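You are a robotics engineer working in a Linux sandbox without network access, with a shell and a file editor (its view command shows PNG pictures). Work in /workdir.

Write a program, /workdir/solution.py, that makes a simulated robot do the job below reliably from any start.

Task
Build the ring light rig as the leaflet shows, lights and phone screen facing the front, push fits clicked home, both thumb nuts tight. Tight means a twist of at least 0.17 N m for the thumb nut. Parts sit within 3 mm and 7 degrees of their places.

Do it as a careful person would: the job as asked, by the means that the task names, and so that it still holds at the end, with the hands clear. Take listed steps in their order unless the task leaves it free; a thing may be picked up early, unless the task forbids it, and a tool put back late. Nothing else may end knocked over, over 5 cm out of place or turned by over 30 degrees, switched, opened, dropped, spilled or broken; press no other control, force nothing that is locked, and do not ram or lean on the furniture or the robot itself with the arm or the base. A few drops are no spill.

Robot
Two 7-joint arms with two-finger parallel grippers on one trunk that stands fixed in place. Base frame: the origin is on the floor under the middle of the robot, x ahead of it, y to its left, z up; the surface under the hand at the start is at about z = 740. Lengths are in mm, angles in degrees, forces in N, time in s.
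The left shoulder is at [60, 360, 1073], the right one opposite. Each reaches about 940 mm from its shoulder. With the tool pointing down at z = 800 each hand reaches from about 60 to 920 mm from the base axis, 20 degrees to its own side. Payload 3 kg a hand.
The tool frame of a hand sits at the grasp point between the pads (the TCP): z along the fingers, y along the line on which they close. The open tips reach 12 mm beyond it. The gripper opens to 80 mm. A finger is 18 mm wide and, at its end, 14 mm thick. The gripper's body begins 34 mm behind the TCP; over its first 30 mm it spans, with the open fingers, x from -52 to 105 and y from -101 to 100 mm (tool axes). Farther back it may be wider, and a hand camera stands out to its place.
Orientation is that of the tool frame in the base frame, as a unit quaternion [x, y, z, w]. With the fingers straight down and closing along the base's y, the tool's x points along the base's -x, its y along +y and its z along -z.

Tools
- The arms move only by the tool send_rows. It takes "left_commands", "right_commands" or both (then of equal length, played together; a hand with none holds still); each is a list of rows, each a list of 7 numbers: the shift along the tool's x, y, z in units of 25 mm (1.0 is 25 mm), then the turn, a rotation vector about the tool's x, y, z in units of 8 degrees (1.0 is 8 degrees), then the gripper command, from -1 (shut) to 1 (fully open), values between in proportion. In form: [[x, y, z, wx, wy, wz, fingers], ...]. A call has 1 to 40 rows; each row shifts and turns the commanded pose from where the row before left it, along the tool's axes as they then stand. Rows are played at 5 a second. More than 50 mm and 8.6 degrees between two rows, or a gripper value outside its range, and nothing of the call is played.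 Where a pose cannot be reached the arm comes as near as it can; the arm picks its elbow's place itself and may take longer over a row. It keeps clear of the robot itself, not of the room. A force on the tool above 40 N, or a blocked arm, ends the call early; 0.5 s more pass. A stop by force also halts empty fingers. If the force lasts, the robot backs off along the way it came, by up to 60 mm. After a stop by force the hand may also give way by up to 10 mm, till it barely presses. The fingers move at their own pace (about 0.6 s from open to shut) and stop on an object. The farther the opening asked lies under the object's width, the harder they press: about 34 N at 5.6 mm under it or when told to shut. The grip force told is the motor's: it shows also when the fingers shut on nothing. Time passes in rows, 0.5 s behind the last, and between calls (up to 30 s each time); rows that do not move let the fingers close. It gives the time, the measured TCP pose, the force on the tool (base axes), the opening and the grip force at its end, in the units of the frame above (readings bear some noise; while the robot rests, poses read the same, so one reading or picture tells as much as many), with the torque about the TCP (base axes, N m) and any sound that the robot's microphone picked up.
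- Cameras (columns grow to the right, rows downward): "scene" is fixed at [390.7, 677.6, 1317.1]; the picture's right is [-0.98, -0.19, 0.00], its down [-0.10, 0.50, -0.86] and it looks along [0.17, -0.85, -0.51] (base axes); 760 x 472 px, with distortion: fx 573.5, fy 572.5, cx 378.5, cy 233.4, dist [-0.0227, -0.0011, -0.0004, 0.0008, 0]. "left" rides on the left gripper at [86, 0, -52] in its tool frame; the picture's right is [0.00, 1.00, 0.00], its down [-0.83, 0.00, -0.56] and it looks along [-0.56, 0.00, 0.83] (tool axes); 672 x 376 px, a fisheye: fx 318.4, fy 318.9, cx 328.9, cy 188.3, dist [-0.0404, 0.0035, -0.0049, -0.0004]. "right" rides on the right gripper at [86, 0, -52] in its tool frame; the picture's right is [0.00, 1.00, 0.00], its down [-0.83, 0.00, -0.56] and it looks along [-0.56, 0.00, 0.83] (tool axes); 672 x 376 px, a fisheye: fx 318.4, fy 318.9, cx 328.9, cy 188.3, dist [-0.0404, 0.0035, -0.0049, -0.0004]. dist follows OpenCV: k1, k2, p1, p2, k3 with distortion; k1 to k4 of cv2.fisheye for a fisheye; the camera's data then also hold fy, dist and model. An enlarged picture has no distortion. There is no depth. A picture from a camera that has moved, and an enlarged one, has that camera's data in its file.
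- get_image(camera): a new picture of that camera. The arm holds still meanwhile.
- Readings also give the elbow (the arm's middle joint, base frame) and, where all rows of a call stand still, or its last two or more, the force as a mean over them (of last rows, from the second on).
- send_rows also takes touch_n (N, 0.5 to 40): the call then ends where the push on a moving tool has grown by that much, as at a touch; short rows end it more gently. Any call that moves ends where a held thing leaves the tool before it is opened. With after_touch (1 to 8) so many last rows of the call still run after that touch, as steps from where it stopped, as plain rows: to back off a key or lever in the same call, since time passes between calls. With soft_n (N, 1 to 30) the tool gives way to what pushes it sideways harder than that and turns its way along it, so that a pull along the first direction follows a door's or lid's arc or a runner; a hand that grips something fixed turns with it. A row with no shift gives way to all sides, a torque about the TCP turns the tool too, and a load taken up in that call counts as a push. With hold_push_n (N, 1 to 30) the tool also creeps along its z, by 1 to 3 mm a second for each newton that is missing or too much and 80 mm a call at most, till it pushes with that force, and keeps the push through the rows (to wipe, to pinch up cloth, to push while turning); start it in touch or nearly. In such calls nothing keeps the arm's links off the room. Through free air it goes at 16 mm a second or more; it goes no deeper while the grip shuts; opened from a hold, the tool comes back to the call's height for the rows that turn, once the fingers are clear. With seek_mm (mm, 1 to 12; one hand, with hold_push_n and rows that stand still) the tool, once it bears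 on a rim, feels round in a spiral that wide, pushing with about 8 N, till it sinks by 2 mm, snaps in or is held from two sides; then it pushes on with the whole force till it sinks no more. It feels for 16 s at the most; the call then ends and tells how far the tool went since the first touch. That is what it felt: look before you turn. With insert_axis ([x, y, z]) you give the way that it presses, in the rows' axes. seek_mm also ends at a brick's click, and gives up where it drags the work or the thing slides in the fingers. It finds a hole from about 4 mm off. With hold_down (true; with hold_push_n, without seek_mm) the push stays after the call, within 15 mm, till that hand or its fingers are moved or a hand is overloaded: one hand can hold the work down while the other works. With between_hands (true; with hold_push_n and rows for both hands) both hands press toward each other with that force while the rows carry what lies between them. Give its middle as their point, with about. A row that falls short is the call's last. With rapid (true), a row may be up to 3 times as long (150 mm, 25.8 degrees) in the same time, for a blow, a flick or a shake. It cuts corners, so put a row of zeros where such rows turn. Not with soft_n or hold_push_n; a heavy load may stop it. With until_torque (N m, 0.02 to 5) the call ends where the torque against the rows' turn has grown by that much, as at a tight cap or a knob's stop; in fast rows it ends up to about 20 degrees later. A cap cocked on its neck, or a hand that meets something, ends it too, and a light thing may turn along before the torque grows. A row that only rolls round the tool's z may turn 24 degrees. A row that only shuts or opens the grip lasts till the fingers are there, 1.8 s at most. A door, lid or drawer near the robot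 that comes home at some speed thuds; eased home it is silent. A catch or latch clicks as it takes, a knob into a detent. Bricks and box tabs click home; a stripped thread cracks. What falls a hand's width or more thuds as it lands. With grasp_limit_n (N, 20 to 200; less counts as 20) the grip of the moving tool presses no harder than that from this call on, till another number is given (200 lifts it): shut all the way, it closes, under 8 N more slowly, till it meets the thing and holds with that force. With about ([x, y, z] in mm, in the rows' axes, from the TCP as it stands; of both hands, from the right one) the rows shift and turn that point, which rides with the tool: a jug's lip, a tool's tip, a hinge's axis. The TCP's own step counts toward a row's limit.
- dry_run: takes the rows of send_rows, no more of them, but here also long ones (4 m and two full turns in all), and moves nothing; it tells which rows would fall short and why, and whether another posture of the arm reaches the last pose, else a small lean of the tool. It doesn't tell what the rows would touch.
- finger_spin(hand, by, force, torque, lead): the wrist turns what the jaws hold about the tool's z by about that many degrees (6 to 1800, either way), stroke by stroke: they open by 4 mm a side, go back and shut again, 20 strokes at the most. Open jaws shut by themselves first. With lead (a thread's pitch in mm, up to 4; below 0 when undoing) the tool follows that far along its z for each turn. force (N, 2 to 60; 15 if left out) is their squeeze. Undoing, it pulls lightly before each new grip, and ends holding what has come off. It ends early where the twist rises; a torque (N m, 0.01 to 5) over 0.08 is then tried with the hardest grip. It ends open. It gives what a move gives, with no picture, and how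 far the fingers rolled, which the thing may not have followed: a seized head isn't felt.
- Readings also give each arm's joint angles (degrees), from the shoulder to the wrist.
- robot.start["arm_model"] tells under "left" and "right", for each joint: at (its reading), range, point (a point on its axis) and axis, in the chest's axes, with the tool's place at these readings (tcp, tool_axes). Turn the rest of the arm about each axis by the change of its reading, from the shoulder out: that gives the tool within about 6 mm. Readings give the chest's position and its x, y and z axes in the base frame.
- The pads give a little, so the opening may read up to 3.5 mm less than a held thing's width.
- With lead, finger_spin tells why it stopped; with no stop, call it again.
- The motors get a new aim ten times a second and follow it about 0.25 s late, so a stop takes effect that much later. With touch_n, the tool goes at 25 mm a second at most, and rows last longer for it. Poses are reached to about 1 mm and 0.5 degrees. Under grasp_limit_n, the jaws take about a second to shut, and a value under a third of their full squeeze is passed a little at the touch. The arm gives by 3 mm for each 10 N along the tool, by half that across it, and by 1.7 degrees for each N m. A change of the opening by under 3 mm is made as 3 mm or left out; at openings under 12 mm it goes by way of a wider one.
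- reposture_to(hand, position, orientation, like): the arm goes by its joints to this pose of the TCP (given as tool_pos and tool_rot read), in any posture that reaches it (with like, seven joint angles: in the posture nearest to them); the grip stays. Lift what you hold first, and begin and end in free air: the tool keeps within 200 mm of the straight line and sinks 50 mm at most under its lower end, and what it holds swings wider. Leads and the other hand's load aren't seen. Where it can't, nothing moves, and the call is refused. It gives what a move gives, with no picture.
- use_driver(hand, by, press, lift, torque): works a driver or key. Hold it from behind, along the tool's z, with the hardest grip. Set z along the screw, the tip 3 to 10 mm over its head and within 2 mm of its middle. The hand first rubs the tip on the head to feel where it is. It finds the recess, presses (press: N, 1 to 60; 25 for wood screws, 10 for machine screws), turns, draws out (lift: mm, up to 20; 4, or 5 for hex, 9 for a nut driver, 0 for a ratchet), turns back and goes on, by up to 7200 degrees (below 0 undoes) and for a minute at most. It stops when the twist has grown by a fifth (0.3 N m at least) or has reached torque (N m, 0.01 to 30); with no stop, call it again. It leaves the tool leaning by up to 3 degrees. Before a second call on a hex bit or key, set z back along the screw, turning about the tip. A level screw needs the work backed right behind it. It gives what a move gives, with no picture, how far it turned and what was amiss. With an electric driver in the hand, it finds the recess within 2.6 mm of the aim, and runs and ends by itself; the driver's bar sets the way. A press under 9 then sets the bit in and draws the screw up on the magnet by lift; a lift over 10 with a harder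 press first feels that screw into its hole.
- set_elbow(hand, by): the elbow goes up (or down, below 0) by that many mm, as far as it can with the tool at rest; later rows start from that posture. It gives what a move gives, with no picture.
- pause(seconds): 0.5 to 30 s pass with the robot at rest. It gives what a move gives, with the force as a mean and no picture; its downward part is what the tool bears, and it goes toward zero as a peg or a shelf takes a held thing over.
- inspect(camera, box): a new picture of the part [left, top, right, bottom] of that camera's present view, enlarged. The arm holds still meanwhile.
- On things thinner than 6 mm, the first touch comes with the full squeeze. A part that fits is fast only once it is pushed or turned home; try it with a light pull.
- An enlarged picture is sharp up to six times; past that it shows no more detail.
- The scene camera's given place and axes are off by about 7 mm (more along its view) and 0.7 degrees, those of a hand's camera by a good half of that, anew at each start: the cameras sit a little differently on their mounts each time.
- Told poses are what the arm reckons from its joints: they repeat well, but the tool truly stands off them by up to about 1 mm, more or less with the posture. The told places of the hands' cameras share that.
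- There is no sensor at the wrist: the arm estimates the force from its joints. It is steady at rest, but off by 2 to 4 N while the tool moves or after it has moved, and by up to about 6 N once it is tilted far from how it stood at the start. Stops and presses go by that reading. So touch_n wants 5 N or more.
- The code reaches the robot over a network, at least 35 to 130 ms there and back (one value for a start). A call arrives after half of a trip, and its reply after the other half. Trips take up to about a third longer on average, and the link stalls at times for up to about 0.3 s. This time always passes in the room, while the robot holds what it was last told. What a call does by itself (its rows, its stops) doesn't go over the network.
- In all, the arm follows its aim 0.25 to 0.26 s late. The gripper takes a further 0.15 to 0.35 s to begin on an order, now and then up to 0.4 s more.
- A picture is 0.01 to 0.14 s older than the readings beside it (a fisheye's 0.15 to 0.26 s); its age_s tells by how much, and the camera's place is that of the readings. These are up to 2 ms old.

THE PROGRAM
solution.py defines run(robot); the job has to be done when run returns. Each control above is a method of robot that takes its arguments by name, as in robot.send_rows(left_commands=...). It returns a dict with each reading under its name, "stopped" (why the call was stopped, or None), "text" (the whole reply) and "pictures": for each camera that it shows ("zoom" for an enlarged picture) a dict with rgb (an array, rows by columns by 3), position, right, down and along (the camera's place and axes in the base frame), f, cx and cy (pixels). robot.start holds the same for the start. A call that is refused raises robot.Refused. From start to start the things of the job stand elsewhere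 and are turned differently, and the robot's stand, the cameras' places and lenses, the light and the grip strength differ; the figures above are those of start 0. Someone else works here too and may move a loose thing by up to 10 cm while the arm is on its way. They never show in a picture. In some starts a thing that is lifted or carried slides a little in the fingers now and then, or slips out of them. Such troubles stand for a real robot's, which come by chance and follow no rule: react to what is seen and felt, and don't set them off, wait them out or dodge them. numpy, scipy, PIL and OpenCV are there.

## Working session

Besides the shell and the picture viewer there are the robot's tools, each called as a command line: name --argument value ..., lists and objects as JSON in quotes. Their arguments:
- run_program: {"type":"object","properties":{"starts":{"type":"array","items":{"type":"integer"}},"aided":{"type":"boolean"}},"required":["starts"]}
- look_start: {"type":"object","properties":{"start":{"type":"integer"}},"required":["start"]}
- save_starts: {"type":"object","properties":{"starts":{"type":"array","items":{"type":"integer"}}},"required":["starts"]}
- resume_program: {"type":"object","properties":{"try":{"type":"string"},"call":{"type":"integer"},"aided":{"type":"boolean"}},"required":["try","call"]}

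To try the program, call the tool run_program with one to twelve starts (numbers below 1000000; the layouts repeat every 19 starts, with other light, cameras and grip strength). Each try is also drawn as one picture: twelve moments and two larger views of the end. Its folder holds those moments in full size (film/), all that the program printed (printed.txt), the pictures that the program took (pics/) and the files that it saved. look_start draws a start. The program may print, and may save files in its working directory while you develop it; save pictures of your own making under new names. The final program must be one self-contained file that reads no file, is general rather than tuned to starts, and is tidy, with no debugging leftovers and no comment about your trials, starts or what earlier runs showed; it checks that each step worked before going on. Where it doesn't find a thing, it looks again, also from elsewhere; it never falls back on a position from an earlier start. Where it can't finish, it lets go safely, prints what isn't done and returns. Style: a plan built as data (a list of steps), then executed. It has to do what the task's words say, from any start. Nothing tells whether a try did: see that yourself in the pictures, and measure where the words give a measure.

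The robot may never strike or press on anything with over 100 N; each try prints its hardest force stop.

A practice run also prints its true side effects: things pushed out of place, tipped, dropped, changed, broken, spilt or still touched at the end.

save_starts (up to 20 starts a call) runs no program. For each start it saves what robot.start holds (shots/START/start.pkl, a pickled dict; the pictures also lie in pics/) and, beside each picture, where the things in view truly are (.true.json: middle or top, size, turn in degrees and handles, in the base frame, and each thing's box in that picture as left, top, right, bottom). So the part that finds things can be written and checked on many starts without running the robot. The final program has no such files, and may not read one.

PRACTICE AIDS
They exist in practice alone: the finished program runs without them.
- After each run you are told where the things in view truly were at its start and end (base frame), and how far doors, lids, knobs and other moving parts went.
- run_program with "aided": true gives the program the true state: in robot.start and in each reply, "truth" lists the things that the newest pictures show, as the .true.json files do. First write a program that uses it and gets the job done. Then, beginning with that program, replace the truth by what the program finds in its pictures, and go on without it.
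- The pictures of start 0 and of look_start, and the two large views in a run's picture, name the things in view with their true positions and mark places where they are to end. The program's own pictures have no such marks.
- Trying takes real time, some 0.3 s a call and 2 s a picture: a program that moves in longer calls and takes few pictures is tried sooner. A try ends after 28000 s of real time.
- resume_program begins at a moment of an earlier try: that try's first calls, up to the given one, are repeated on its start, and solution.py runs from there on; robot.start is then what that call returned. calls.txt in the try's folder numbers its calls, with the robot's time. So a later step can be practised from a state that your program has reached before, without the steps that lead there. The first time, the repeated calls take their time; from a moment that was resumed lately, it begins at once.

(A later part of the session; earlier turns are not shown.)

```bash
cd /workdir && wc -l src/*.py && cat src/70_skills.py
```

```text
    31 src/00_header.py
   219 src/10_geometry.py
   178 src/20_parts.py
   174 src/30_views.py
   218 src/35_finding.py
   160 src/40_kinematics.py
   198 src/50_cell.py
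   315 src/60_planning.py
   205 src/65_looking.py
   360 src/70_skills.py
    72 src/80_plan.py
  2130 total
# ---------------------------------------------------------------------------------------------
# Fetching and laying down
# ---------------------------------------------------------------------------------------------

TOUCH, LIGHT, FIRM = 8.0, (14,), (16, 23, 31)
FROM_ABOVE = turn(X, 180)


def close_in(arm, thing, grasp, width):
    """Moves the open fingers around a thing and shuts them; draws back if that fails."""
    goal, hover = thing.pose @ grasp, arm.tool
    arm.move(goal @ shift(z=-40), goal, touch_n=TOUCH)
    try:
        if apart(arm.tool, goal)[0] > 3:
            raise Trouble(f"the fingers met something on the way to the {thing.name}")
        arm.take(thing, grasp, width)
    except Trouble:
        arm.move(hover)
        raise


def pick(cell, task):
    """Lifts a task's thing by a grasp from which it can get to its goal; gives the arm that holds it."""
    thing = task.thing
    for _ in range(5):
        cost, arm, hold = route(cell, task)
        if arm is None:
            raise Trouble(f"no hand can get at the {thing.name}")
        trace(f"route {arm.side} {cost:.1f} grasp {hold.grasp[:3, 3].round()} {hold.grasp[:3, 2].round(1)} w{hold.width}")  # dev
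        thing.pose = hold.place
        travel(arm, hold.place @ hold.grasp @ shift(z=-PICKING.back), hold.q)
        arm.grip(hold.width + PICKING.spare)
        if not locate(arm, thing):
            continue
        try:
            close_in(arm, thing, hold.grasp, hold.width)
        except Trouble as trouble:
            print(trouble)
            if locate(arm, thing):
                thing.bad_grasps.append(thing.pose @ hold.grasp)
            continue
        arm.glide(shift(z=PICKING.rise) @ arm.tool, step=10)
        return arm
    raise Trouble(f"the {thing.name} could not be picked up")


def hand_over(giver, task):
    """Passes the load to the other hand, in a grasp by which that can put it at its goal, if there is a way to."""
    taker, thing, cell = giver.other, giver.load, giver.cell
    wanted = best_per_grasp(puts(taker, task, thing.kind.grasps))
    meeting = thing.kind.light and exchange(giver, thing, giver.grasp, giver.held_width, wanted)
    if meeting:
        travel(giver, meeting.at @ giver.grasp, meeting.giver_q)
        travel(taker, thing.pose @ meeting.grasp @ shift(z=-70), meeting.taker_q)
        taker.grip(meeting.width + 14)
        views = both_look(cell, around(thing))
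        results = [fit([guess], views, cell.shapes([thing])) for guess in [in_fingers(giver, 4), *slides(giver, views)]]
        (thing.pose,), _, _ = max(results, key=lambda result: result.support[0])
        trace_look(cell, views, [thing], [thing.pose], f"handover {[r.support.round(2) for r in results]}")  # dev
        before, giver.grasp = giver.grasp, inverse(thing.pose) @ giver.tool
        if max(apart(before, giver.grasp)) > 5:
            raise Trouble(f"the {thing.name} has slid in the fingers")
        close_in(taker, thing, meeting.grasp, meeting.width)
        let_go(giver, Sweep(10, 0, 70))


def bring(cell, task):
    """Gets a task's thing above its goal, into a hand that can put it there; gives that arm and the exact goal."""
    for _ in range(3):
        arm = cell.holder(task.thing) or pick(cell, task)
        if arm.sure and not len(puts(arm, task).cost):
            hand_over(arm, task)
            arm = cell.holder(task.thing)
        ends = puts(arm, task)
        if arm.sure and len(ends.cost):
            best = np.argmin(ends.cost + np.linalg.norm(ends.q - arm.joints, axis=1) / 200)
            travel(arm, shift(z=task.sweep.rise) @ ends.place[best] @ arm.grasp, ends.q[best])
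            return arm, ends.place[best]
        put_aside(arm, task)
    raise Trouble(f"no hand can get the {task.thing.name} to its place")


def let_go(arm, sweep):
    arm.release(arm.held_width + sweep.spare + (6 if arm.load.kind.soft else 2))
    arm.glide(arm.tool @ shift(z=-sweep.back), step=12)


def lay_down(arm, place):
    """Lowers the load from just above a place on the table until it stands, and lets go."""
    thing = arm.load
    if not arm.move(shift(z=10) @ place @ arm.grasp, step=8, touch_n=TOUCH):
        arm.move(shift(z=-10) @ place @ arm.grasp, step=1.5, touch_n=TOUCH)
    thing.pose = levelled(thing.pose, place, thing.kind.shape.middle)
    let_go(arm, LAYING)
    locate(arm, thing)


def put_aside(arm, task=None):
    """Lays the load on a free spot of the table; with a task, so that it can best be taken anew for that.
    If the grasp allows none of the poses in which it rests, it is set down as it hangs."""
    thing, cell, held, choices = arm.load, arm.cell, arm.load.pose, []
    lowest = lambda T: apply(T, thing.kind.shape.points)[:, 2].min()
    hanging = FROM_ABOVE @ inverse(arm.grasp)
    hanging = shift(z=-min(lowest(hanging), -15)) @ hanging
    wish = (cell.table[0, 0] + 150, 0.4 * arm.model.shoulder[1])
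    for rest, yaw in itertools.product([rest for rest in thing.kind.rests if lowest(rest) < 1] + [hanging], range(0, 360, 45)):
        turned = turn(Z, yaw) @ rest
        twins = (turned @ thing.kind.symmetry @ arm.grasp)[:, 2]
        if np.any((twins[:, 2] < -0.2) & (np.abs(twins[:, 1]) < 0.3)) and (not choices or task and rest is not hanging):
            spots = free_spots(cell, thing, turned[None], wish)[:200:8, None] @ thing.kind.symmetry
            ends = holds(arm, thing, spots.reshape(-1, 4, 4), present_grasp(arm), LAYING, lenient=rest is hanging)
            if len(ends.cost):
                thing.pose = ends.place[0]
                choices.append((ends.cost[0] + (route(cell, task).cost if task else 0), pick_out(ends, 0)))
                thing.pose = held
    if not choices:
        raise Trouble(f"there is no place to lay the {thing.name} down")
    end = min(choices, key=lambda choice: choice[0])[1]
    travel(arm, shift(z=LAYING.rise) @ end.place @ arm.grasp, end.q)
    lay_down(arm, end.place)


# ---------------------------------------------------------------------------------------------
# Building
# ---------------------------------------------------------------------------------------------

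PITCH, THREAD, STROKE, TIGHT = 1.0, 6.0, 80, 0.25
SPINNING = Sweep(spare=16, rise=0, back=60, rolls=tuple(np.linspace(-STROKE / 2, STROKE / 2, 5)))
MOUNTING, PRESSING = Sweep(spare=10, rise=30, back=60), Sweep(spare=0, rise=40, back=0)


def task_of(cell, step):
    sweep = MOUNTING._replace(rise=MOUNTING.rise + step.depth)
    return Task(cell.things[step.part], cell.things[step.host].pose @ shift(*step.seat), sweep)


def building_cost(cell, place, limit):
    """The cost of all later steps, were the base to stand at this place."""
    poses, total = {thing: thing.pose for thing in cell.things.values()}, 0.0
    cell.things["base"].pose = place
    for step in PLAN:
        if step.host and total < limit:
            task = task_of(cell, step)
            total += min(route(cell, task).cost, 100) ** 1.5
            task.thing.pose = task.goal
            if step.skill is screw_on and not spinning_holds(cell, task.thing):
                total += 1000
    for thing, T in poses.items():
        thing.pose = T
    return total


def stand(cell, step):
    """Stands the base where all parts can be brought to it, with its front toward the robot."""
    base, tried = cell.things[step.part], []
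    turned = np.array([turn(Z, yaw - 90) for yaw in (0, -15, 15, -30, 30)])
    best, least = None, np.inf
    for place in [base.pose, *free_spots(cell, base, turned, (cell.table[0, 0] + 200, -130))]:
        if len(tried) < 14 and not any(apart(place, other)[0] + 2 * apart(place, other)[1] < 65 for other in tried):
            cost = ((place[1, 3] + 120) / 80) ** 2 + (angle_between(place[:3, 1], X) / 30) ** 2 + 5 * bool(tried)
            cost += building_cost(cell, place, least - cost)
            trace(f"base at {to_twist(place)[[0, 1, 5]].round()}: {cost:.1f}")  # dev
            if cost < least and (not tried or route(cell, Task(base, place, LAYING)).cost < LAYING_ANEW):
                best, least = place, cost
            tried.append(place)
    if best is not base.pose or cell.holder(base):
        lay_down(*bring(cell, Task(base, best, LAYING)))
    base.mounted = True


def offset(part, seat):
    """The twist by which a part is off a seat."""
    twist = to_twist(inverse(part.kind.twin(seat, part.pose)) @ part.pose)
    return twist * (1, 1, 1, 1, 1, not part.kind.round)


def steer(arm, goal):
    """Moves to a goal nearby, and once more if the readings at rest show the tool beside it."""
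    for _ in range(2):
        stopped = arm.move(goal, step=8, swing=3, touch_n=TOUCH)
        arm.cell.rest()
        if stopped or np.linalg.norm((arm.tool - goal)[:2, 3]) < 0.5:
            break


def line_up(arm, step):
    """Measures and steers until the load hangs right over its peg, stud or socket; gives its seat as it is now."""
    part, host, planned = arm.load, arm.cell.things[step.host], arm.grasp
    for gap, reach in ((6, 7), (2.5, 4), (2.5, 3), (2.5, 3)):
        focus = apply(host.pose, np.add(step.seat, (0, 0, step.depth)))
        seat = part.kind.twin(measure(arm, host, focus, reach) @ shift(*step.seat), part.pose)
        off = offset(part, seat)
        trace(f"{part.name} off {off.round(1)}")  # dev
        if max(apart(planned, arm.grasp)) > 4 and not len(puts(arm, task_of(arm.cell, step)).cost):
            raise Trouble(f"the {part.name} has slid too far in the fingers")
        steer(arm, seat @ shift(z=step.depth + gap) @ arm.grasp)
        if gap < 6 and np.linalg.norm(off[:2]) < 1.2 and np.linalg.norm(off[3:]) < 2:
            break
    return seat


def push(arm, down, force):
    """Moves the tool on in this direction until it meets this force."""
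    arm.move(shift(*(8 + force) * down) @ arm.tool, step=1.0, touch_n=force)


def lower(arm, step, seat, forces, short):
    """Lowers the load onto its host, and pushes with each of these forces in turn until it clicks or is no more
    than `short` above its seat. Tells whether it got past the rim; of a soft load only the cameras can tell."""
    part, cell, clicks = arm.load, arm.cell, arm.cell.clicks
    if part.kind.soft:
        arm.move(seat @ shift(z=5) @ arm.grasp, step=1.5, touch_n=TOUCH)
        host = measure(arm, cell.things[step.host], seat[:3, 3], 7)
        trace(f"lowered {offset(part, host @ shift(*step.seat)).round(1)}")  # dev
        return offset(part, host @ shift(*step.seat))[2] < step.depth - 12
    arm.move(seat @ shift(z=-15) @ arm.grasp, step=1.5, touch_n=TOUCH)
    for force in forces:
        height = offset(part, seat)[2]
        trace(f"lowered {offset(part, seat).round(1)}")  # dev
        if height < short + 1.5 or cell.clicks > clicks or force > forces[0] and height > step.depth - 5:
            break
        push(arm, -seat[:3, 2], force)
    trace(f"pushed {offset(part, seat).round(1)}")  # dev
    return offset(part, seat)[2] < step.depth - 5


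def insert(cell, step, forces, short=-np.inf):
    """Fetches a part and puts it on its host. If it only meets the rim, it is lifted, lined up anew and aimed a
    little nearer to the watching camera or farther from it, for that is the way in which pictures tell least."""
    task, host = task_of(cell, step), cell.things[step.host]
    arm, place = bring(cell, task)
    part, clicks = arm.load, cell.clicks
    watch(arm.other, apply(place, (0, 0, step.depth)), [part, host], sweep_poses(place @ arm.grasp, task.sweep))
    away = unit((place - arm.other.tool @ CAMERA)[:3, 3] * (1, 1, 0))
    for nudge in (0, -1.5, 1.5, 0):
        seat = shift(*nudge * away) @ line_up(arm, step)
        if nudge:
            steer(arm, shift(*nudge * away) @ arm.tool)
        if lower(arm, step, seat, forces, short):
            let_go(arm, task.sweep)
            part.mounted, part.clicked = True, cell.clicks > clicks
            part.rocks = host.rocks or part is cell.things["cross bar"]
            return
        arm.glide(shift(z=step.depth + 10 - offset(part, seat)[2]) @ arm.tool, step=8)
    raise Trouble(f"the {part.name} does not go onto the {host.name}")


def height_on_host(cell, step):
    """Measures how far a part stands above its seat. If it does not stand there at all, it counts as loose."""
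    part, host = cell.things[step.part], cell.things[step.host]
    part.pose = part.kind.twin(host.pose @ shift(*step.seat), part.pose)
    views = both_look(cell, around(part, 18))
    guesses = [Guess(part.kind.shape, part.pose @ shift(z=z), part.pose, np.array([2, 2, 4, 2, 2, 3.0])) for z in range(0, step.depth, 5)]
    result = fit_on_rig(cell, views, part, guesses, host, 5)
    seat = result.poses[1] @ shift(*step.seat)
    part.pose = result.poses[0]
    off = offset(part, seat)
    trace(f"{part.name} sits {off.round(1)}")  # dev
    if result.support[0] < SUPPORT:
        part.mounted, part.pose = False, None
        raise Trouble(f"the {part.name} is not on the {host.name}")
    if np.linalg.norm(off[:2]) > 3 or np.linalg.norm(off[3:]) > 7:
        part.mounted = False
        raise Trouble(f"the {part.name} sits askew")
    part.pose = host.pose @ shift(*step.seat) @ from_twist(off * (0, 0, off[2] > 1.5, 0, 0, 0))
    return off[2], result.poses[0]


def best_holds(cell, part, grasps, sweep):
    """For each arm that can get at a mounted part with one of these tool poses: the cost, the arm and its hold."""
    best = []
    for arm in cell.arms:
        found = holds(arm, part, part.pose @ part.kind.symmetry, grasps, sweep)
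        cost = found.cost + np.linalg.norm(found.q - arm.joints, axis=1) / 100
        best += [Route(cost.min(), arm, pick_out(found, cost.argmin()))] if len(cost) else []
    return sorted(best, key=lambda option: option.cost)


def spinning_holds(cell, nut):
    return best_holds(cell, nut, Grasps((shift(z=20) @ FROM_ABOVE)[None], np.array([25.0]), np.zeros(1)), SPINNING)


def hover_over(cell, step, options, sweep):
    """Takes one hand over a mounted part and the other one to where it can watch; gives the first and its hold."""
    if not options:
        raise Trouble(f"no hand can get at the {step.part}")
    (_, arm, hold), part = options[0], cell.things[step.part]
    tool = hold.place @ hold.grasp
    travel(arm, shift(z=sweep.rise) @ tool @ shift(z=-sweep.back), hold.q)
    arm.grip(hold.width + sweep.spare)
    watch(arm.other, part.pose[:3, 3], [part, cell.things[step.host]], sweep_poses(tool, sweep))
    return arm, hold


def press(cell, step, forces):
    """Presses a part down with the tips of the shut fingers, with each of these forces in turn until it clicks."""
    part, clicks = cell.things[step.part], cell.clicks
    tools = np.array([shift(z=part.kind.shape.high[2]) @ turn(Z, yaw) @ turn(Y, lean) @ FROM_ABOVE @ shift(z=-12)
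                      for yaw in range(0, 360, 30) for lean in (-30, -15, 0, 15, 30)])
    grasps = Grasps(tools, np.zeros(len(tools)), np.zeros(len(tools)))
    arm, hold = hover_over(cell, step, best_holds(cell, part, grasps, PRESSING), PRESSING)
    tool, hover = hold.place @ hold.grasp, arm.tool
    arm.move(shift(z=10) @ tool, step=8, touch_n=TOUCH)
    arm.move(shift(z=-20) @ tool, step=1.5, touch_n=TOUCH)
    for force in forces:
        if cell.clicks == clicks:
            push(arm, -Z, force)
    arm.glide(hover, step=8)
    arm.grip(60)
    part.clicked |= cell.clicks > clicks


def set_on(cell, step):
    """A part that only has to be put on; it is pressed lightly if it stays too high."""
    if not cell.things[step.part].mounted:
        insert(cell, step, LIGHT, short=0)
    if height_on_host(cell, step)[0] > 1.5:
        press(cell, step, LIGHT)
        if height_on_host(cell, step)[0] > 1.5:
            cell.things[step.part].mounted = False
            raise Trouble(f"the {step.part} does not go all the way down")


def push_on(cell, step):
    """A push fit: it has to click."""
    part = cell.things[step.part]
    if not part.mounted:
        insert(cell, step, FIRM)
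    if height_on_host(cell, step)[0] > 5 or not part.clicked:
        press(cell, step, (*FIRM, 36))
        if height_on_host(cell, step)[0] > 5 or not part.clicked:
            print(f"the {part.name} has not clicked home")  # dev
            return  # dev
            raise Trouble(f"the {part.name} has not clicked home")


def screw_on(cell, step):
    """A thumb nut: it is set on its stud, then spun down stroke by stroke until it is tight."""
    nut = cell.things[step.part]
    if not nut.mounted:
        insert(cell, step, LIGHT, short=THREAD)
    nut.pose = cell.things[step.host].pose @ shift(*step.seat)
    arm, hold = hover_over(cell, step, spinning_holds(cell, nut), SPINNING)
    height, seen = height_on_host(cell, step)
    first = pose(apply(seen, hold.grasp[:3, 3]), (hold.place @ hold.grasp)[:3, :3]) @ turn(Z, -STROKE / 2)
    hover, tight = arm.tool, False
    steer(arm, first @ shift(z=-25))
    steer(arm, first)
    for k in range(int((THREAD + 3) / PITCH * 360 / STROKE)):
        arm.move(first @ shift(z=min(k * STROKE / 360 * PITCH, height)), swing=23)
        stopped = cell.call("finger_spin", hand=arm.side, by=STROKE, lead=PITCH, torque=TIGHT)["stopped"]
        if stopped:
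            tight = "torque asked" in stopped
            break
    arm.grip(arm.opening)
    arm.glide(arm.tool @ shift(z=-25), hover, step=12)
    if height_on_host(cell, step)[0] > 1.5 or not tight:
        raise Trouble(f"the {nut.name} is not tight yet")
```

```bash
cd /workdir && cat src/80_plan.py src/00_header.py src/10_geometry.py
```

```text
# ---------------------------------------------------------------------------------------------
# The plan
# ---------------------------------------------------------------------------------------------

# All things, in the order in which they are searched for.
THINGS = [("base", base), ("leaflet", leaflet), ("ring light", ring_light), ("cross bar", bar), ("phone", phone),
          ("microphone holder", holder), ("phone cradle", cradle), ("fill light", fill_light),
          ("microphone", microphone), ("foam windshield", foam), ("first thumb nut", thumb_nut),
          ("second thumb nut", thumb_nut), ("column", column), ("phone rest", phone_rest)]

# A part goes on its host, at `seat` in the host's frame, coming straight down over the last `depth` mm.
Step = namedtuple("Step", "skill part host seat depth", defaults=[None, None, None])
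PLAN = [
    Step(explore, "table"),
    Step(stand, "base"),
    Step(push_on, "column", "base", (0, 10, 20), 22),
    Step(set_on, "cross bar", "column", (0, 0, 90), 34),
    Step(set_on, "microphone holder", "cross bar", (-70, 0, 12), 19),
    Step(set_on, "fill light", "cross bar", (70, 0, 12), 19),
    Step(screw_on, "first thumb nut", "cross bar", (-70, 0, 18), 13),
    Step(screw_on, "second thumb nut", "cross bar", (70, 0, 18), 13),
    Step(push_on, "microphone", "microphone holder", (-56, 0, 6), 26),
    Step(push_on, "foam windshield", "microphone", (0, 0, 45), 26),
    Step(push_on, "ring light", "column", (0, 0, 102), 22),
    Step(push_on, "phone cradle", "cross bar", (0, -52, 12), 18),
    Step(set_on, "phone", "phone cradle", (0, 0, 27), 27),
]
TRIES = 5


def carry_out(cell, step):
    """Tries a step until it has worked; tells whether it has."""
    for _ in range(TRIES):
        try:
            if cell.missing() and not cell.unexplored:
                look_around(cell)
            step.skill(cell, step)
            return True
        except Trouble as trouble:
            print(f"{step.part}: {trouble}")
    return False


def finish(cell):
    """Lays down what the hands still hold, and takes them clear."""
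    for arm in cell.arms:
        try:
            if arm.load:
                put_aside(arm)
        except Trouble as trouble:
            print(trouble)
    for arm in 2 * cell.arms:
        try:
            park(arm)
        except Trouble as trouble:
            print(trouble)


def run(robot):
    cell = Cell(robot, {name: Thing(name, kind()) for name, kind in THINGS})
    todo = list(PLAN)
    while Dev.resume and trace_step(cell, todo[0]): todo.pop(0)  # dev
    for step in list(todo):
        if trace_step(cell, step): return  # dev
        if carry_out(cell, step):
            todo.remove(step)
        elif not (step.host and cell.things[step.part].mounted):
            break
    finish(cell)
    print("Not done: " + ", ".join(step.part for step in todo) if todo else "The rig is built.")


"""Builds the ring light rig with two arms.

The hand cameras find the parts by colour and measure them by fitting their shapes to the pictures' edges.
Grasps, handovers and ways through the air are planned against everything that was found. PLAN, at the end
of this file, lists the leaflet's steps; run() carries them out, checks each one and repeats it if it failed.
"""

import copy
import itertools
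from collections import namedtuple
from functools import cached_property

import cv2
import numpy as np
from scipy.sparse.csgraph import dijkstra
from scipy.spatial import ConvexHull
from scipy.spatial.distance import cdist
from scipy.spatial.transform import Rotation

TABLE = 740.0
SIDES = ("left", "right")


class Trouble(Exception):
    """Something did not go as planned; the step can be tried again."""


class Refusal(Trouble):
    """The robot has refused a call."""


# ---------------------------------------------------------------------------------------------
# Geometry: poses are 4 x 4 matrices, lengths are in mm, angles in degrees
# ---------------------------------------------------------------------------------------------

X, Y, Z = np.eye(3)


def unit(v):
    v = np.asarray(v, float)
    return v / np.maximum(np.linalg.norm(v, axis=-1, keepdims=True), 1e-12)


def pose(position=(0, 0, 0), rotation=np.eye(3)):
    T = np.eye(4)
    T[:3, :3], T[:3, 3] = rotation, position
    return T


def shift(x=0.0, y=0.0, z=0.0):
    return pose((x, y, z))


def turn(axis, degrees=1.0):
    return pose(rotation=cv2.Rodrigues(np.radians(degrees) * np.asarray(axis, float))[0])


inverse = np.linalg.inv


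def apply(T, points):
    """Points moved by a pose, or by each of a stack of poses."""
    moved = np.asarray(points) @ np.swapaxes(T[..., :3, :3], -1, -2)
    return moved + (T[..., None, :3, 3] if np.ndim(points) > 1 else T[..., :3, 3])


def axes(z, y):
    """The rotation with this z axis whose y axis is nearest to y."""
    z = unit(z)
    y = unit(y - z * np.dot(y, z))
    return np.column_stack([np.cross(y, z), y, z])


def from_twist(v):
    """The pose of a shift (mm) and a rotation vector (degrees)."""
    return pose(v[:3], turn(v[3:])[:3, :3])


def rotation_vectors(R):
    """The rotation vectors (radians) of many rotations that fall short of a half turn."""
    skew = (R - R.transpose(0, 2, 1))[:, [2, 0, 1], [1, 2, 0]] / 2
    return unit(skew) * np.arctan2(np.linalg.norm(skew, axis=1), (np.trace(R, axis1=1, axis2=2) - 1) / 2)[:, None]


def to_twist(T):
    return np.r_[T[:3, 3], Rotation.from_matrix(T[:3, :3]).as_rotvec(degrees=True)]


def apart(A, B):
    """The distance and the angle between two poses."""
    v = to_twist(inverse(A) @ B)
    return np.linalg.norm(v[:3]), np.linalg.norm(v[3:])


def angle_between(a, b):
    return np.degrees(np.arccos(np.clip(np.dot(unit(a), unit(b)), -1, 1)))


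def align(a, b):
    """The least turn that takes direction a to direction b."""
    axis = np.cross(unit(a), unit(b))
    if np.linalg.norm(axis) < 1e-9:
        axis = np.cross(a, X if abs(unit(a)[0]) < 0.9 else Y)
    return turn(unit(axis), angle_between(a, b))


class Solid:
    """A convex body, lofted through rings that have equally many points."""

    def __init__(self, rings, colour, crease=35):
        rings = np.asarray(rings, float)
        levels, n = rings.shape[:2]
        self.points, self.colour = rings.reshape(-1, 3), colour
        index = lambda i, j: i * n + j % n
        self.faces = [[index(i, j), index(i, j + 1), index(i + 1, j + 1), index(i + 1, j)]
                      for i in range(levels - 1) for j in range(n)]
        self.faces += [list(range(n)), list(range((levels - 1) * n, levels * n))]
        middle, planes = self.points.mean(0), []
        for face in self.faces:
            corners = self.points[face]
            normal = unit(np.cross(corners, np.roll(corners, -1, 0)).sum(0))
            normal *= np.sign(normal @ (corners.mean(0) - middle))
            planes.append(np.r_[normal, -(self.points @ normal).max()])
        self.planes = np.array(planes)
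        cap = len(self.faces) - 2
        self.edges = [(index(i, j), index(i, j + 1), index(i - 1, j) if i else cap,
                       index(i, j) if i < levels - 1 else cap + 1) for i in range(levels) for j in range(n)]
        self.edges += [(index(i, j), index(i + 1, j), index(i, j - 1), index(i, j))
                       for i in range(levels - 1) for j in range(n)]
        self.crease = np.cos(np.radians(crease))


def outline(half_x, half_y, radius=0.0, steps=1):
    """A rectangle about the origin, its corners rounded."""
    points = []
    for k, (sx, sy) in enumerate([(1, 1), (-1, 1), (-1, -1), (1, -1)]):
        for a in np.radians(90 * k + np.linspace(0, 90, steps + 1)) if radius else [0]:
            points.append([sx * (half_x - radius) + radius * np.cos(a), sy * (half_y - radius) + radius * np.sin(a)])
    return np.array(points)


def circle(radius, n=32):
    a = np.radians(360 / n * np.arange(n))
    return radius * np.column_stack([np.cos(a), np.sin(a)])


def level(points, z, x=0.0, y=0.0):
    return np.column_stack([points + (x, y), np.full(len(points), float(z))])


def box(xs, ys, zs, colour, bevel=0.0):
    x, y, half_x, half_y = np.mean(xs), np.mean(ys), np.ptp(xs) / 2, np.ptp(ys) / 2
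    if not bevel:
        return Solid([level(outline(half_x, half_y), z, x, y) for z in zs], colour)
    rim, side = outline(half_x - bevel, half_y - bevel, 0.1), outline(half_x, half_y, bevel)
    rings = [(rim, zs[0]), (side, zs[0] + bevel), (side, zs[1] - bevel), (rim, zs[1])]
    return Solid([level(ring, z, x, y) for ring, z in rings], colour, crease=70)


def peg(half, zs, colour, x=0.0, y=0.0):
    rings = [(half, zs[0]), (half, zs[1] - 2), (half - 1.5, zs[1])]
    return Solid([level(outline(h, h), z, x, y) for h, z in rings], colour)


def lathe(profile, colour, x=0.0, y=0.0, n=32, crease=35):
    return Solid([level(circle(r, n), z, x, y) for r, z in profile], colour, crease)


def upright(points, y):
    """Points of the x-z plane at this y."""
    return np.column_stack([points[:, 0], np.full(len(points), float(y)), points[:, 1]])


class Shape:
    """A rigid thing: convex solids, and marks (closed lines on its faces, with the face's normal)."""

    def __init__(self, solids, marks=(), step=2.0):
        self.solids = solids
        self.points = np.vstack([s.points for s in solids])
        self.low, self.high = self.points.min(0), self.points.max(0)
        self.middle = (self.low + self.high) / 2
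        self.radius = np.linalg.norm(self.points - self.middle, axis=1).max()
        self.planes = np.vstack([s.planes for s in solids])
        self.first = np.cumsum([0] + [len(s.planes) for s in solids])[:-1]
        lines = [(s.points[i], s.points[j], s.planes[a, :3], s.planes[b, :3], s.planes[a, :3] @ s.planes[b, :3] < s.crease, k)
                 for k, s in enumerate(solids) for i, j, a, b in s.edges]
        lines += [(p, q, normal, normal, True, -1) for loop, normal in marks for p, q in zip(loop, np.roll(loop, -1, 0))]
        start, end, normal_a, normal_b, sharp, owner = (np.array(column) for column in zip(*lines))
        length = np.linalg.norm(end - start, axis=1)
        count = np.where(length < 0.15 * step, 0, np.ceil(length / step)).astype(int)
        line = np.repeat(np.arange(len(count)), count)
        along = np.concatenate([(np.arange(c) + 0.5) / max(c, 1) for c in count])
        at = start[line] + along[:, None] * (end - start)[line]
        keep = owner[line] < 0
        keep[~keep] = self._exposed(at[~keep], normal_a[line][~keep], normal_b[line][~keep], owner[line][~keep])
        line = line[keep]
        self.edge, self.share = at[keep], length[line] / count[line] / step
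        self.tangent, self.sharp = unit(end - start)[line], sharp[line]
        self.normal_a, self.normal_b = normal_a[line], normal_b[line]
        self.spacing = 1.5 * step
        self._cover(self.spacing)

    def _exposed(self, at, normal_a, normal_b, owner):
        """Edge points that do not lie on a joint between two solids of one colour."""
        colours = np.array([s.colour for s in self.solids])
        alike = colours[owner][:, None] == colours
        inward_a = unit(normal_a * np.sum(normal_a * normal_b, 1, keepdims=True) - normal_b)
        inward_b = unit(normal_b * np.sum(normal_a * normal_b, 1, keepdims=True) - normal_a)
        covered_a = self.depths(at + 0.05 * normal_a + 0.2 * inward_a) < 0
        covered_b = self.depths(at + 0.05 * normal_b + 0.2 * inward_b) < 0
        later = owner[:, None] < np.arange(len(colours))
        return ~((covered_a | covered_b) & (alike | later)).any(1) & ~(covered_a.any(1) & covered_b.any(1))

    def _cover(self, step):
        """Spreads points evenly over the outer surface."""
        skin, normals, colours, count = [], [], [], 0.0
        for solid in self.solids:
            for face, plane in zip(solid.faces, solid.planes):
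                a = solid.points[face].mean(0)
                for b, c in zip(solid.points[face], np.roll(solid.points[face], -1, 0)):
                    new = count + np.linalg.norm(np.cross(b - a, c - a)) / 2 / step ** 2
                    for k in range(int(count), int(new)):
                        u, v = k * 0.754877666 % 1, k * 0.569840291 % 1
                        u, v = (u, v) if u + v < 1 else (1 - u, 1 - v)
                        skin.append(a + u * (b - a) + v * (c - a))
                        normals.append(plane[:3])
                        colours.append(solid.colour)
                    count = new
        skin, normals = np.array(skin), np.array(normals)
        outer = self.distance(skin + 0.01 * normals) > 0
        self.skin, self.skin_normal, self.skin_colour = skin[outer], normals[outer], np.array(colours)[outer]

    def depths(self, points):
        return np.maximum.reduceat(points @ self.planes[:, :3].T + self.planes[:, 3], self.first, axis=1)

    def distance(self, points):
        """A lower bound of the points' distance from the shape; negative inside."""
        return self.depths(points).min(1)

    def hides(self, points, eye):
        """Whether the shape stands between each point and the eye."""
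        near = points @ self.planes[:, :3].T + self.planes[:, 3]
        slope = self.planes[:, :3] @ eye + self.planes[:, 3] - near
        slope[np.abs(slope) < 1e-9] = 1e-9
        cut = -near / slope
        enter = np.maximum.reduceat(np.where(slope < 0, cut, 0), self.first, axis=1)
        leave = np.minimum.reduceat(np.where(slope > 0, cut, 1), self.first, axis=1)
        return (np.maximum(enter, 0) < np.minimum(leave, 1)).any(1)
```

```bash
cd /workdir && cat src/20_parts.py src/50_cell.py
```

```text
# ---------------------------------------------------------------------------------------------
# The parts. Each has its own frame: z up and the front toward -y, as it sits in the finished rig
# ---------------------------------------------------------------------------------------------

Pinch = namedtuple("Pinch", "centre across width cost", defaults=[0.0])
Grasps = namedtuple("Grasps", "poses widths costs")


class Kind:
    """What is known of a kind of thing: its shape, into how many equal turns about z it is symmetric,
    where the fingers may pinch it, and a hull to keep clear of."""

    def __init__(self, shape, turns=1, pinches=(), hull=None, rests=None, yaws=range(0, 360, 15), soft=False, light=True):
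        self.shape, self.hull, self.pinches, self.yaws = shape, hull or shape, pinches, yaws
        self.symmetry = np.array([turn(Z, 360 * k / turns) for k in range(turns)])
        self.round = turns > 4
        self.weight_at, self.soft, self.light = shape.skin.mean(0), soft, light
        if rests is not None:
            self.rests = rests

    def twin(self, T, near):
        """Of the poses that its symmetry makes the same as T, the one that is turned most like `near`."""
        twins = T @ self.symmetry
        return twins[np.argmax(np.sum(twins[:, :3, :3] * near[:3, :3], (1, 2)))]

    @cached_property
    def rests(self):
        """The poses in which it can lie still on the plane z = 0."""
        hull, found = ConvexHull(self.shape.points), []
        for plane in hull.equations[np.argsort(-(hull.equations[:, :3] @ self.weight_at + hull.equations[:, 3]))]:
            alike = lambda d: (abs(angle_between(d, Z) - angle_between(plane[:3], Z)) if self.round else
                               min(angle_between(S[:3, :3] @ d, plane[:3]) for S in self.symmetry)) < 12
            down = np.array([0, np.hypot(*plane[:2]), plane[2]]) if self.round else plane[:3]
            T = shift(z=-plane[3]) @ align(down, -Z)
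            points, weight = apply(T, self.shape.points), apply(T, self.weight_at)
            foot = ConvexHull(points[points[:, 2] < 0.6, :2]).equations
            inset = -np.max(foot[:, :2] @ weight[:2] + foot[:, 2])
            if inset > (0 if self.round else 0.1 * weight[2]) and not any(alike(d) for d, _ in found):
                found.append((plane[:3], T))
        return [T for _, T in found]

    @cached_property
    def grasps(self):
        """Tool poses in the thing's frame (but for its symmetry) in which the hand is clear of it."""
        found = []
        for pinch in self.pinches:
            across = unit(pinch.across)
            first = unit(np.cross(across, np.cross(Z if abs(across[2]) < 0.99 else X, across)))
            for lean, side, back in itertools.product(range(0, 360, 15), (1, -1), (0, 3, 6, 9)):
                T = pose(pinch.centre, axes(turn(across, lean)[:3, :3] @ first, side * across)) @ shift(z=-back)
                found.append((T, pinch.width, pinch.cost + 0.1 * back))
        grasps = Grasps(*map(np.array, zip(*found)))
        centres, radii = hand_balls(grasps.poses, np.minimum(grasps.widths + 8, 80))
        return pick_out(grasps, clearance(centres, radii, [(self.hull, np.eye(4))], 2) > 0.5)

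    @cached_property
    def outer_points(self):
        """A few hundred points that stand for it when it is carried."""
        corners = np.unique(np.round(self.hull.points / 3), axis=0, return_index=True)[1]
        return np.vstack([self.hull.points[corners], self.hull.skin[::max(1, len(self.hull.skin) // 250)]])


def pick_out(table, rows):
    """These rows of a tuple of equally long arrays."""
    return type(table)(*(column[rows] for column in table))


def square_mark(half, z, facing):
    return level(outline(half, half), z), facing * Z


def round_mark(radius, z, facing, x=0.0):
    return level(circle(radius), z, x), facing * Z


def base():
    slab = Solid([level(outline(90 - inset, 70 - inset, 24.5 - inset, 4), z) for inset, z in
                  [(1.5, 0), (0, 1.5), (0, 18.5), (1.5, 20)]], "black", crease=70)
    text = box((-40, 40), (-61, -43), (20, 20.02), "print")
    shape = Shape([slab, peg(8, (20, 42), "steel", y=10), text], step=4)
    return Kind(shape, rests=[np.eye(4)], light=False, pinches=[Pinch((0, 10, 34), X, 16), Pinch((0, 10, 34), Y, 16)])


def column():
    shape = Shape([box((-12, 12), (-12, 12), (0, 90), "steel"), peg(7, (90, 124), "steel")], [square_mark(9, 0, -1)])
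    return Kind(shape, turns=4, pinches=[
        Pinch((0, 0, 105), X, 14), Pinch((0, 0, 74), X, 24, 0.2), Pinch((0, 0, 45), X, 24, 0.4)])


def bar():
    solids = [box((-145, 145), (-18, 18), (0, 12), "grey"), box((-14, 14), (-66, -18), (0, 12), "grey"),
              peg(7, (12, 30), "steel", y=-52)]
    solids += [lathe([(2.7, 12), (2.7, 31)], "steel", x=x, n=12) for x in (-70, 70)]
    solids += [box((95 * s, 145 * s), (15 * t, 18 * t), (12, 16), "grey") for s in (-1, 1) for t in (-1, 1)]
    pinches = [Pinch((s * x, 0, 7), Y, 36, cost) for s in (-1, 1) for x, cost in [(28, 0), (48, 0.5), (110, 3)]]
    return Kind(Shape(solids, [square_mark(7.3, 12, 1), square_mark(7.3, 0, -1)], step=3),
                pinches=pinches + [Pinch((0, -33, 7), X, 28, 0.6), Pinch((0, 8, 6), Z, 12, 3)])


def holder():
    shape = Shape([box((-75, 14), (-14, 14), (0, 6), "red"), lathe([(15.2, 6), (15.2, 32)], "red", x=-56)],
                  [square_mark(3.55, 6, 1), square_mark(3.55, 0, -1), round_mark(11.6, 32, 1, -56)])
    return Kind(shape, pinches=[
        Pinch((-56, 0, 19), Y, 30), Pinch((-56, 0, 20), X, 30, 0.5), Pinch((-18, 0, 4), Y, 28, 2), Pinch((-14, 0, 3), Z, 6, 1), Pinch((-56, 0, 16), Z, 32, 1)])


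def fill_light():
    solids = [box((-14, 74.5), (-14, 14), (0, 6), "black"), box((35.5, 81.5), (-13, 13), (6, 52), "black", 1.6),
              box((37.5, 79.5), (-13.1, -13), (8.5, 49), "print")]
    return Kind(Shape(solids, [square_mark(3.55, 6, 1), square_mark(3.55, 0, -1)]), pinches=[
        Pinch((50, 0, 36), Y, 26), Pinch((68, 0, 36), Y, 26, 0.4), Pinch((58.5, 0, 32), X, 46, 0.8),
        Pinch((56, 0, 26), Z, 52, 1), Pinch((14, 0, 3), Z, 6, 1.5)])


def thumb_nut():
    shape = Shape([lathe([(9, 0), (9, 4)], "yellow", n=12), lathe([(13.3, 4), (13.3, 16)], "yellow")],
                  [round_mark(3.3, 16, 1), round_mark(3.3, 0, -1)])
    return Kind(shape, turns=12, pinches=[Pinch((0, 0, 12), X, 25), Pinch((7, 0, 8), Z, 16, 1)])


def microphone():
    shape = Shape([lathe([(9.7, 0), (10.9, 1.2), (10.9, 46)], "black", crease=60),
                   lathe([(10.9, 46), (10.9, 68), (8.5, 71)], "steel", crease=70)])
    return Kind(shape, turns=12, pinches=[
        Pinch((0, 0, 52), X, 22), Pinch((0, 0, 43), X, 22, 0.1), Pinch((0, 0, 15), X, 22, 0.5),
        Pinch((0, 0, 35.5), Z, 71, 2)])


def foam():
    shape = Shape([lathe([(18.9, 0), (18.9, 26), (18.2, 34), (15, 40), (10.5, 44), (4, 46)], "yellow", crease=70)],
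                  [round_mark(13, 0, -1)])
    return Kind(shape, turns=12, soft=True, pinches=[Pinch((0, 0, 22), X, 38), Pinch((0, 0, 14), X, 38, 0.3)])


def ring_light():
    def band(n, layers):
        spokes = circle(1, n)
        pieces = [np.array([a * 53.2, a * 79.3, b * 79.3, b * 53.2]) + (0, 105.7) for a, b in zip(spokes, np.roll(spokes, 1, 0))]
        return [Solid([upright(piece, y) for y in ys], colour) for piece in pieces for ys, colour in layers]

    stem = box((-12, 12), (-12, 12), (0, 32), "black")
    shape = Shape([stem] + band(32, [((-4, 12), "black"), ((-12, -4), "white")]), [square_mark(8.4, 0, -1)], step=4)
    pinches = []
    for spoke in circle(1, 12):
        outward = np.array([spoke[0], 0, spoke[1]])
        centre = 66 * outward + (0, 0, 105.7)
        pinches += [Pinch(centre, across, width, abs(centre[0]) / 40 + centre[2] / 300) for across, width in [(outward, 26), (Y, 24)]]
    return Kind(shape, pinches=pinches, hull=Shape([stem] + band(16, [((-12, 12), "black")]), step=4))


def cradle():
    shape = Shape([box((-14, 14), (-14, 14), (0, 20), "blue"), box((-39.5, 39.5), (-9, 9), (20, 54), "blue")],
                  [square_mark(8.4, 0, -1), (level(outline(36.5, 6), 54), Z)])
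    return Kind(shape, turns=2, pinches=[
        Pinch((0, -3, 7), X, 28), Pinch((0, 3, 7), X, 28), Pinch((0, 0, 10), Y, 28, 0.3), Pinch((0, 0, 40), Y, 18),
        Pinch((27, 0, 40), Y, 18, 0.8), Pinch((27, 0, 37), Z, 34, 1)])


def phone():
    solids = [box((-35, 35), (-4.5, 4.5), (0, 142), "pink", 2), box((-32, 32), (-4.6, -4.5), (3.5, 138), "black")]
    kind = Kind(Shape(solids, [(upright(circle(3, 12) + (0, 133), -4.7), -Y)], step=3), pinches=[
        Pinch((0, 0, 128), Y, 9), Pinch((0, 0, 120), X, 70, 0.5), Pinch((0, 0, 85), X, 70, 0.5), Pinch((0, 0, 14), Y, 9, 1),
        Pinch((22, 0, 85), Y, 9, 1), Pinch((-22, 0, 85), Y, 9, 1)])
    kind.rests = [shift(z=12), shift(z=4.5) @ turn(X, -90), shift(z=4.5) @ turn(X, 90)]
    return kind


def phone_rest():
    return Kind(Shape([box((-50, 50), (-30, 30), (0, 12), "wood"), box((-44, 44), (-13, 13), (12, 30), "wood")], step=3), rests=[np.eye(4)])


def leaflet():
    prism = lambda side, colour: Solid([[(x, y, z) for y, z in side] for x in (-210, 210)], colour)
    sheet, stand = [(-96, 0), (-95, 0), (57, 265), (56, 265)], [(-95, 0), (96, 0), (57, 265)]
    return Kind(Shape([prism(sheet, "paper")], step=8), rests=[np.eye(4)], yaws=range(-135, -44, 15),
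                hull=Shape([prism(sheet, "paper"), prism(stand, "paper")], step=20))


# ---------------------------------------------------------------------------------------------
# The robot, and what it believes about the room
# ---------------------------------------------------------------------------------------------

class Thing:
    """A thing in the room. Its pose is None for as long as it is not known. Once mounted it is part of the rig,
    and rocks if it rides on the cross bar."""

    def __init__(self, name, kind):
        self.name, self.kind, self.pose = name, kind, None
        self.mounted = self.rocks = self.clicked = False
        self.bad_grasps = []


class Arm:
    """One arm with its hand and camera. While it holds a load, `grasp` is the tool's pose in the load's frame,
    and `sure` tells whether that can be trusted."""

    def __init__(self, cell, side):
        self.cell, self.side, self.model = cell, side, Kinematics(cell.reading, side)
        self.mount, self.wood = np.eye(4), None
        self.wide = View(cell.reading["pictures"][side], side, self.mount, None, np.zeros(3))
        self.opening, self.load, self.grasp, self.held_width, self.sure = 80.0, None, None, 0.0, True

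    def read(self, name):
        return np.array(self.cell.reading[f"{self.side}_{name}"], float)

    @property
    def other(self):
        return self.cell.arms[1 - SIDES.index(self.side)]

    @property
    def tool(self):
        return pose(self.read("tool_pos"), Rotation.from_quat(self.read("tool_rot")).as_matrix())

    @property
    def joints(self):
        return self.read("joint angles")

    @property
    def width(self):
        return float(self.read("grip_width"))

    def balls(self, q=None, tools=None):
        """The balls of arm and hand in these postures, or in the present one."""
        if q is None:
            centres, radii = self.balls(self.joints[None], self.tool)
            return centres[0], radii
        return joined(self.model.balls(q), hand_balls(self.model.forward(q) if tools is None else tools, self.width))

    def rows(self, goals, step, swing):
        """Rows that take the tool along straight lines through these poses."""
        rows, now = [], self.tool
        for goal in goals:
            twist = to_twist(inverse(now) @ goal)
            count = int(np.ceil(max(np.linalg.norm(twist[:3]) / step, np.linalg.norm(twist[3:]) / swing, 0.1)))
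            for k in range(count):
                along = twist[:3] @ turn(twist[3:] * k / count)[:3, :3]
                rows.append([*along / count / 25, *twist[3:] / count / 8, self.opening / 40 - 1])
            now = goal
        return np.array(rows).tolist()

    def move(self, *goals, step=25.0, swing=6.0, **options):
        """Moves through these poses; tells whether it was stopped on the way."""
        rows = self.rows(goals, step, swing)
        for first in range(0, len(rows), 40):
            if self.cell.call("send_rows", **{f"{self.side}_commands": rows[first:first + 40]}, **options)["stopped"]:
                return not self.cell.faint_hold() or self.move(goals[-1], step=step, swing=swing, **options)
        return False

    def glide(self, *goals, step=25.0):
        """Moves through poses that should be in free air."""
        if self.move(*goals, step=step):
            raise Trouble(f"the {self.side} arm was stopped: {self.cell.reading['stopped']}")

    def reposture(self, goal, q, halvings=3):
        """Turns the joints to a posture; in two halves if the robot refuses to go there at once."""
        try:
            self.cell.call("reposture_to", hand=self.side, position=goal[:3, 3].tolist(), like=q.tolist(),
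                           orientation=Rotation.from_matrix(goal[:3, :3]).as_quat().tolist())
        except Refusal:
            if not halvings:
                raise
            middle = (self.joints + q) / 2
            self.reposture(self.model.forward(middle)[0], middle, halvings - 1)
            self.reposture(goal, q, halvings - 1)
        if self.cell.faint_hold():
            self.reposture(goal, q, halvings)
        if self.cell.reading["stopped"]:
            raise Trouble(f"the {self.side} arm was stopped: {self.cell.reading['stopped']}")

    def grip(self, opening):
        self.opening = float(np.clip(opening, 0, 80))
        self.move(self.tool)

    def feels(self, width, force=3.0):
        """Whether the fingers press on something that is about this wide."""
        return self.read("finger_force") > force and width - 5 < self.width < width + 3

    def take(self, thing, grasp, width):
        """Shuts the fingers on a thing that is this wide between them; on a soft one so little that it stays round."""
        if thing.kind.soft:
            self.grip(width)
        self.grip(width - 3.5 if thing.kind.soft else 0)
        if not self.feels(width, 0.25 if thing.kind.soft else 3):
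            missed = self.width
            self.grip(width + 16)
            raise Trouble(f"the fingers shut to {missed:.0f} mm and did not find the {thing.name}")
        self.load, self.grasp, self.held_width, self.sure = thing, grasp, self.width, True

    def release(self, opening):
        self.load = None
        self.grip(opening)

    def look(self, points=None):
        """A picture of the hand's camera: the whole view, or enlarged around these points."""
        self.cell.rest()
        if points is None:
            return self.view(self.cell.robot.get_image(camera=self.side)["pictures"][self.side])
        pixels = self.wide.pixels(apply(inverse(self.tool @ CAMERA @ self.mount), points))
        low, high = np.clip(pixels.min(0), 0, self.wide.size), np.clip(pixels.max(0), 0, self.wide.size)
        half = np.clip(np.max(high - low) / 2 + 8, 56, 180)
        middle = np.clip((low + high) / 2, half, self.wide.size - half)
        box = np.r_[middle - half, middle + half].round().astype(int).tolist()
        return self.view(self.cell.robot.inspect(camera=self.side, box=box)["pictures"]["zoom"])

    def view(self, picture):
        return View(picture, self.side, self.mount, joined(self.balls(), self.other.balls()), self.wood)


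class Cell:
    """The robot at its table."""

    def __init__(self, robot, things):
        self.robot, self.reading, self.things = robot, robot.start, things
        self.moving, self.clicks = False, 0
        self.arms = [Arm(self, side) for side in SIDES]
        self.table = np.array([(300.0, -950.0), (1000.0, 550.0)])
        self.unexplored = [(Shape([box((300, 1000), (-950, 550), (TABLE, 910), "wood"),
                                   box((760, 1000), (-600, 300), (TABLE, 1010), "wood")], step=100), np.eye(4))]

    def call(self, control, **arguments):
        """Calls the robot and keeps track of what its hands hold."""
        try:
            self.reading, self.moving = getattr(self.robot, control)(**arguments), control != "pause"
        except self.robot.Refused as refusal:
            raise Refusal(f"the robot refused: {refusal}") from None
        trace_call(self, control, arguments)  # dev
        self.clicks += "snap" in str(self.reading.get("heard"))
        for arm in self.arms:
            load = arm.load
            if load and not load.kind.soft and (arm.read("finger_force") < 3 or arm.width < 0.6 * arm.held_width - 1):
                arm.load = load.pose = None
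                raise Trouble(f"the {load.name} slipped out of the fingers")
            if load:
                load.pose = arm.tool @ inverse(arm.grasp)
        return self.reading

    def faint_hold(self):
        """Whether the last call ended only because the light hold on a soft load could no longer be felt."""
        return "left the tool" in str(self.reading["stopped"]) and any(arm.load.kind.soft for arm in self.arms if arm.load)

    def rest(self):
        if self.moving:
            self.call("pause", seconds=0.5)

    def placed(self, skip=()):
        return [thing for thing in self.things.values() if thing.pose is not None and thing not in skip]

    def rig(self, skip=()):
        return [thing for thing in self.placed(skip) if thing.mounted]

    def missing(self):
        return [thing for thing in self.things.values() if thing.pose is None and thing.name != "phone rest"]

    def holder(self, thing):
        return next((arm for arm in self.arms if arm.load is thing), None)

    def shapes(self, skip=()):
        return [(thing.kind.hull, thing.pose) for thing in self.placed(skip)]

    def obstacles(self, skip=()):
        return self.shapes(skip) + self.unexplored

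    def room(self, centres, radii, skip=(), enough=15):
        """For each set of balls its distance from the things and from the wall behind the table."""
        wall = np.min(self.table[1, 0] - centres[..., 0] - radii, 1)
        return np.minimum(wall, clearance(centres, radii, self.obstacles(skip), enough))


def above_table(centres, radii):
    return np.min(centres[..., 2] - radii, 1) - TABLE


def before_robot(centres, radii):
    return np.min(centres[..., 0] - radii, 1) - 170
```

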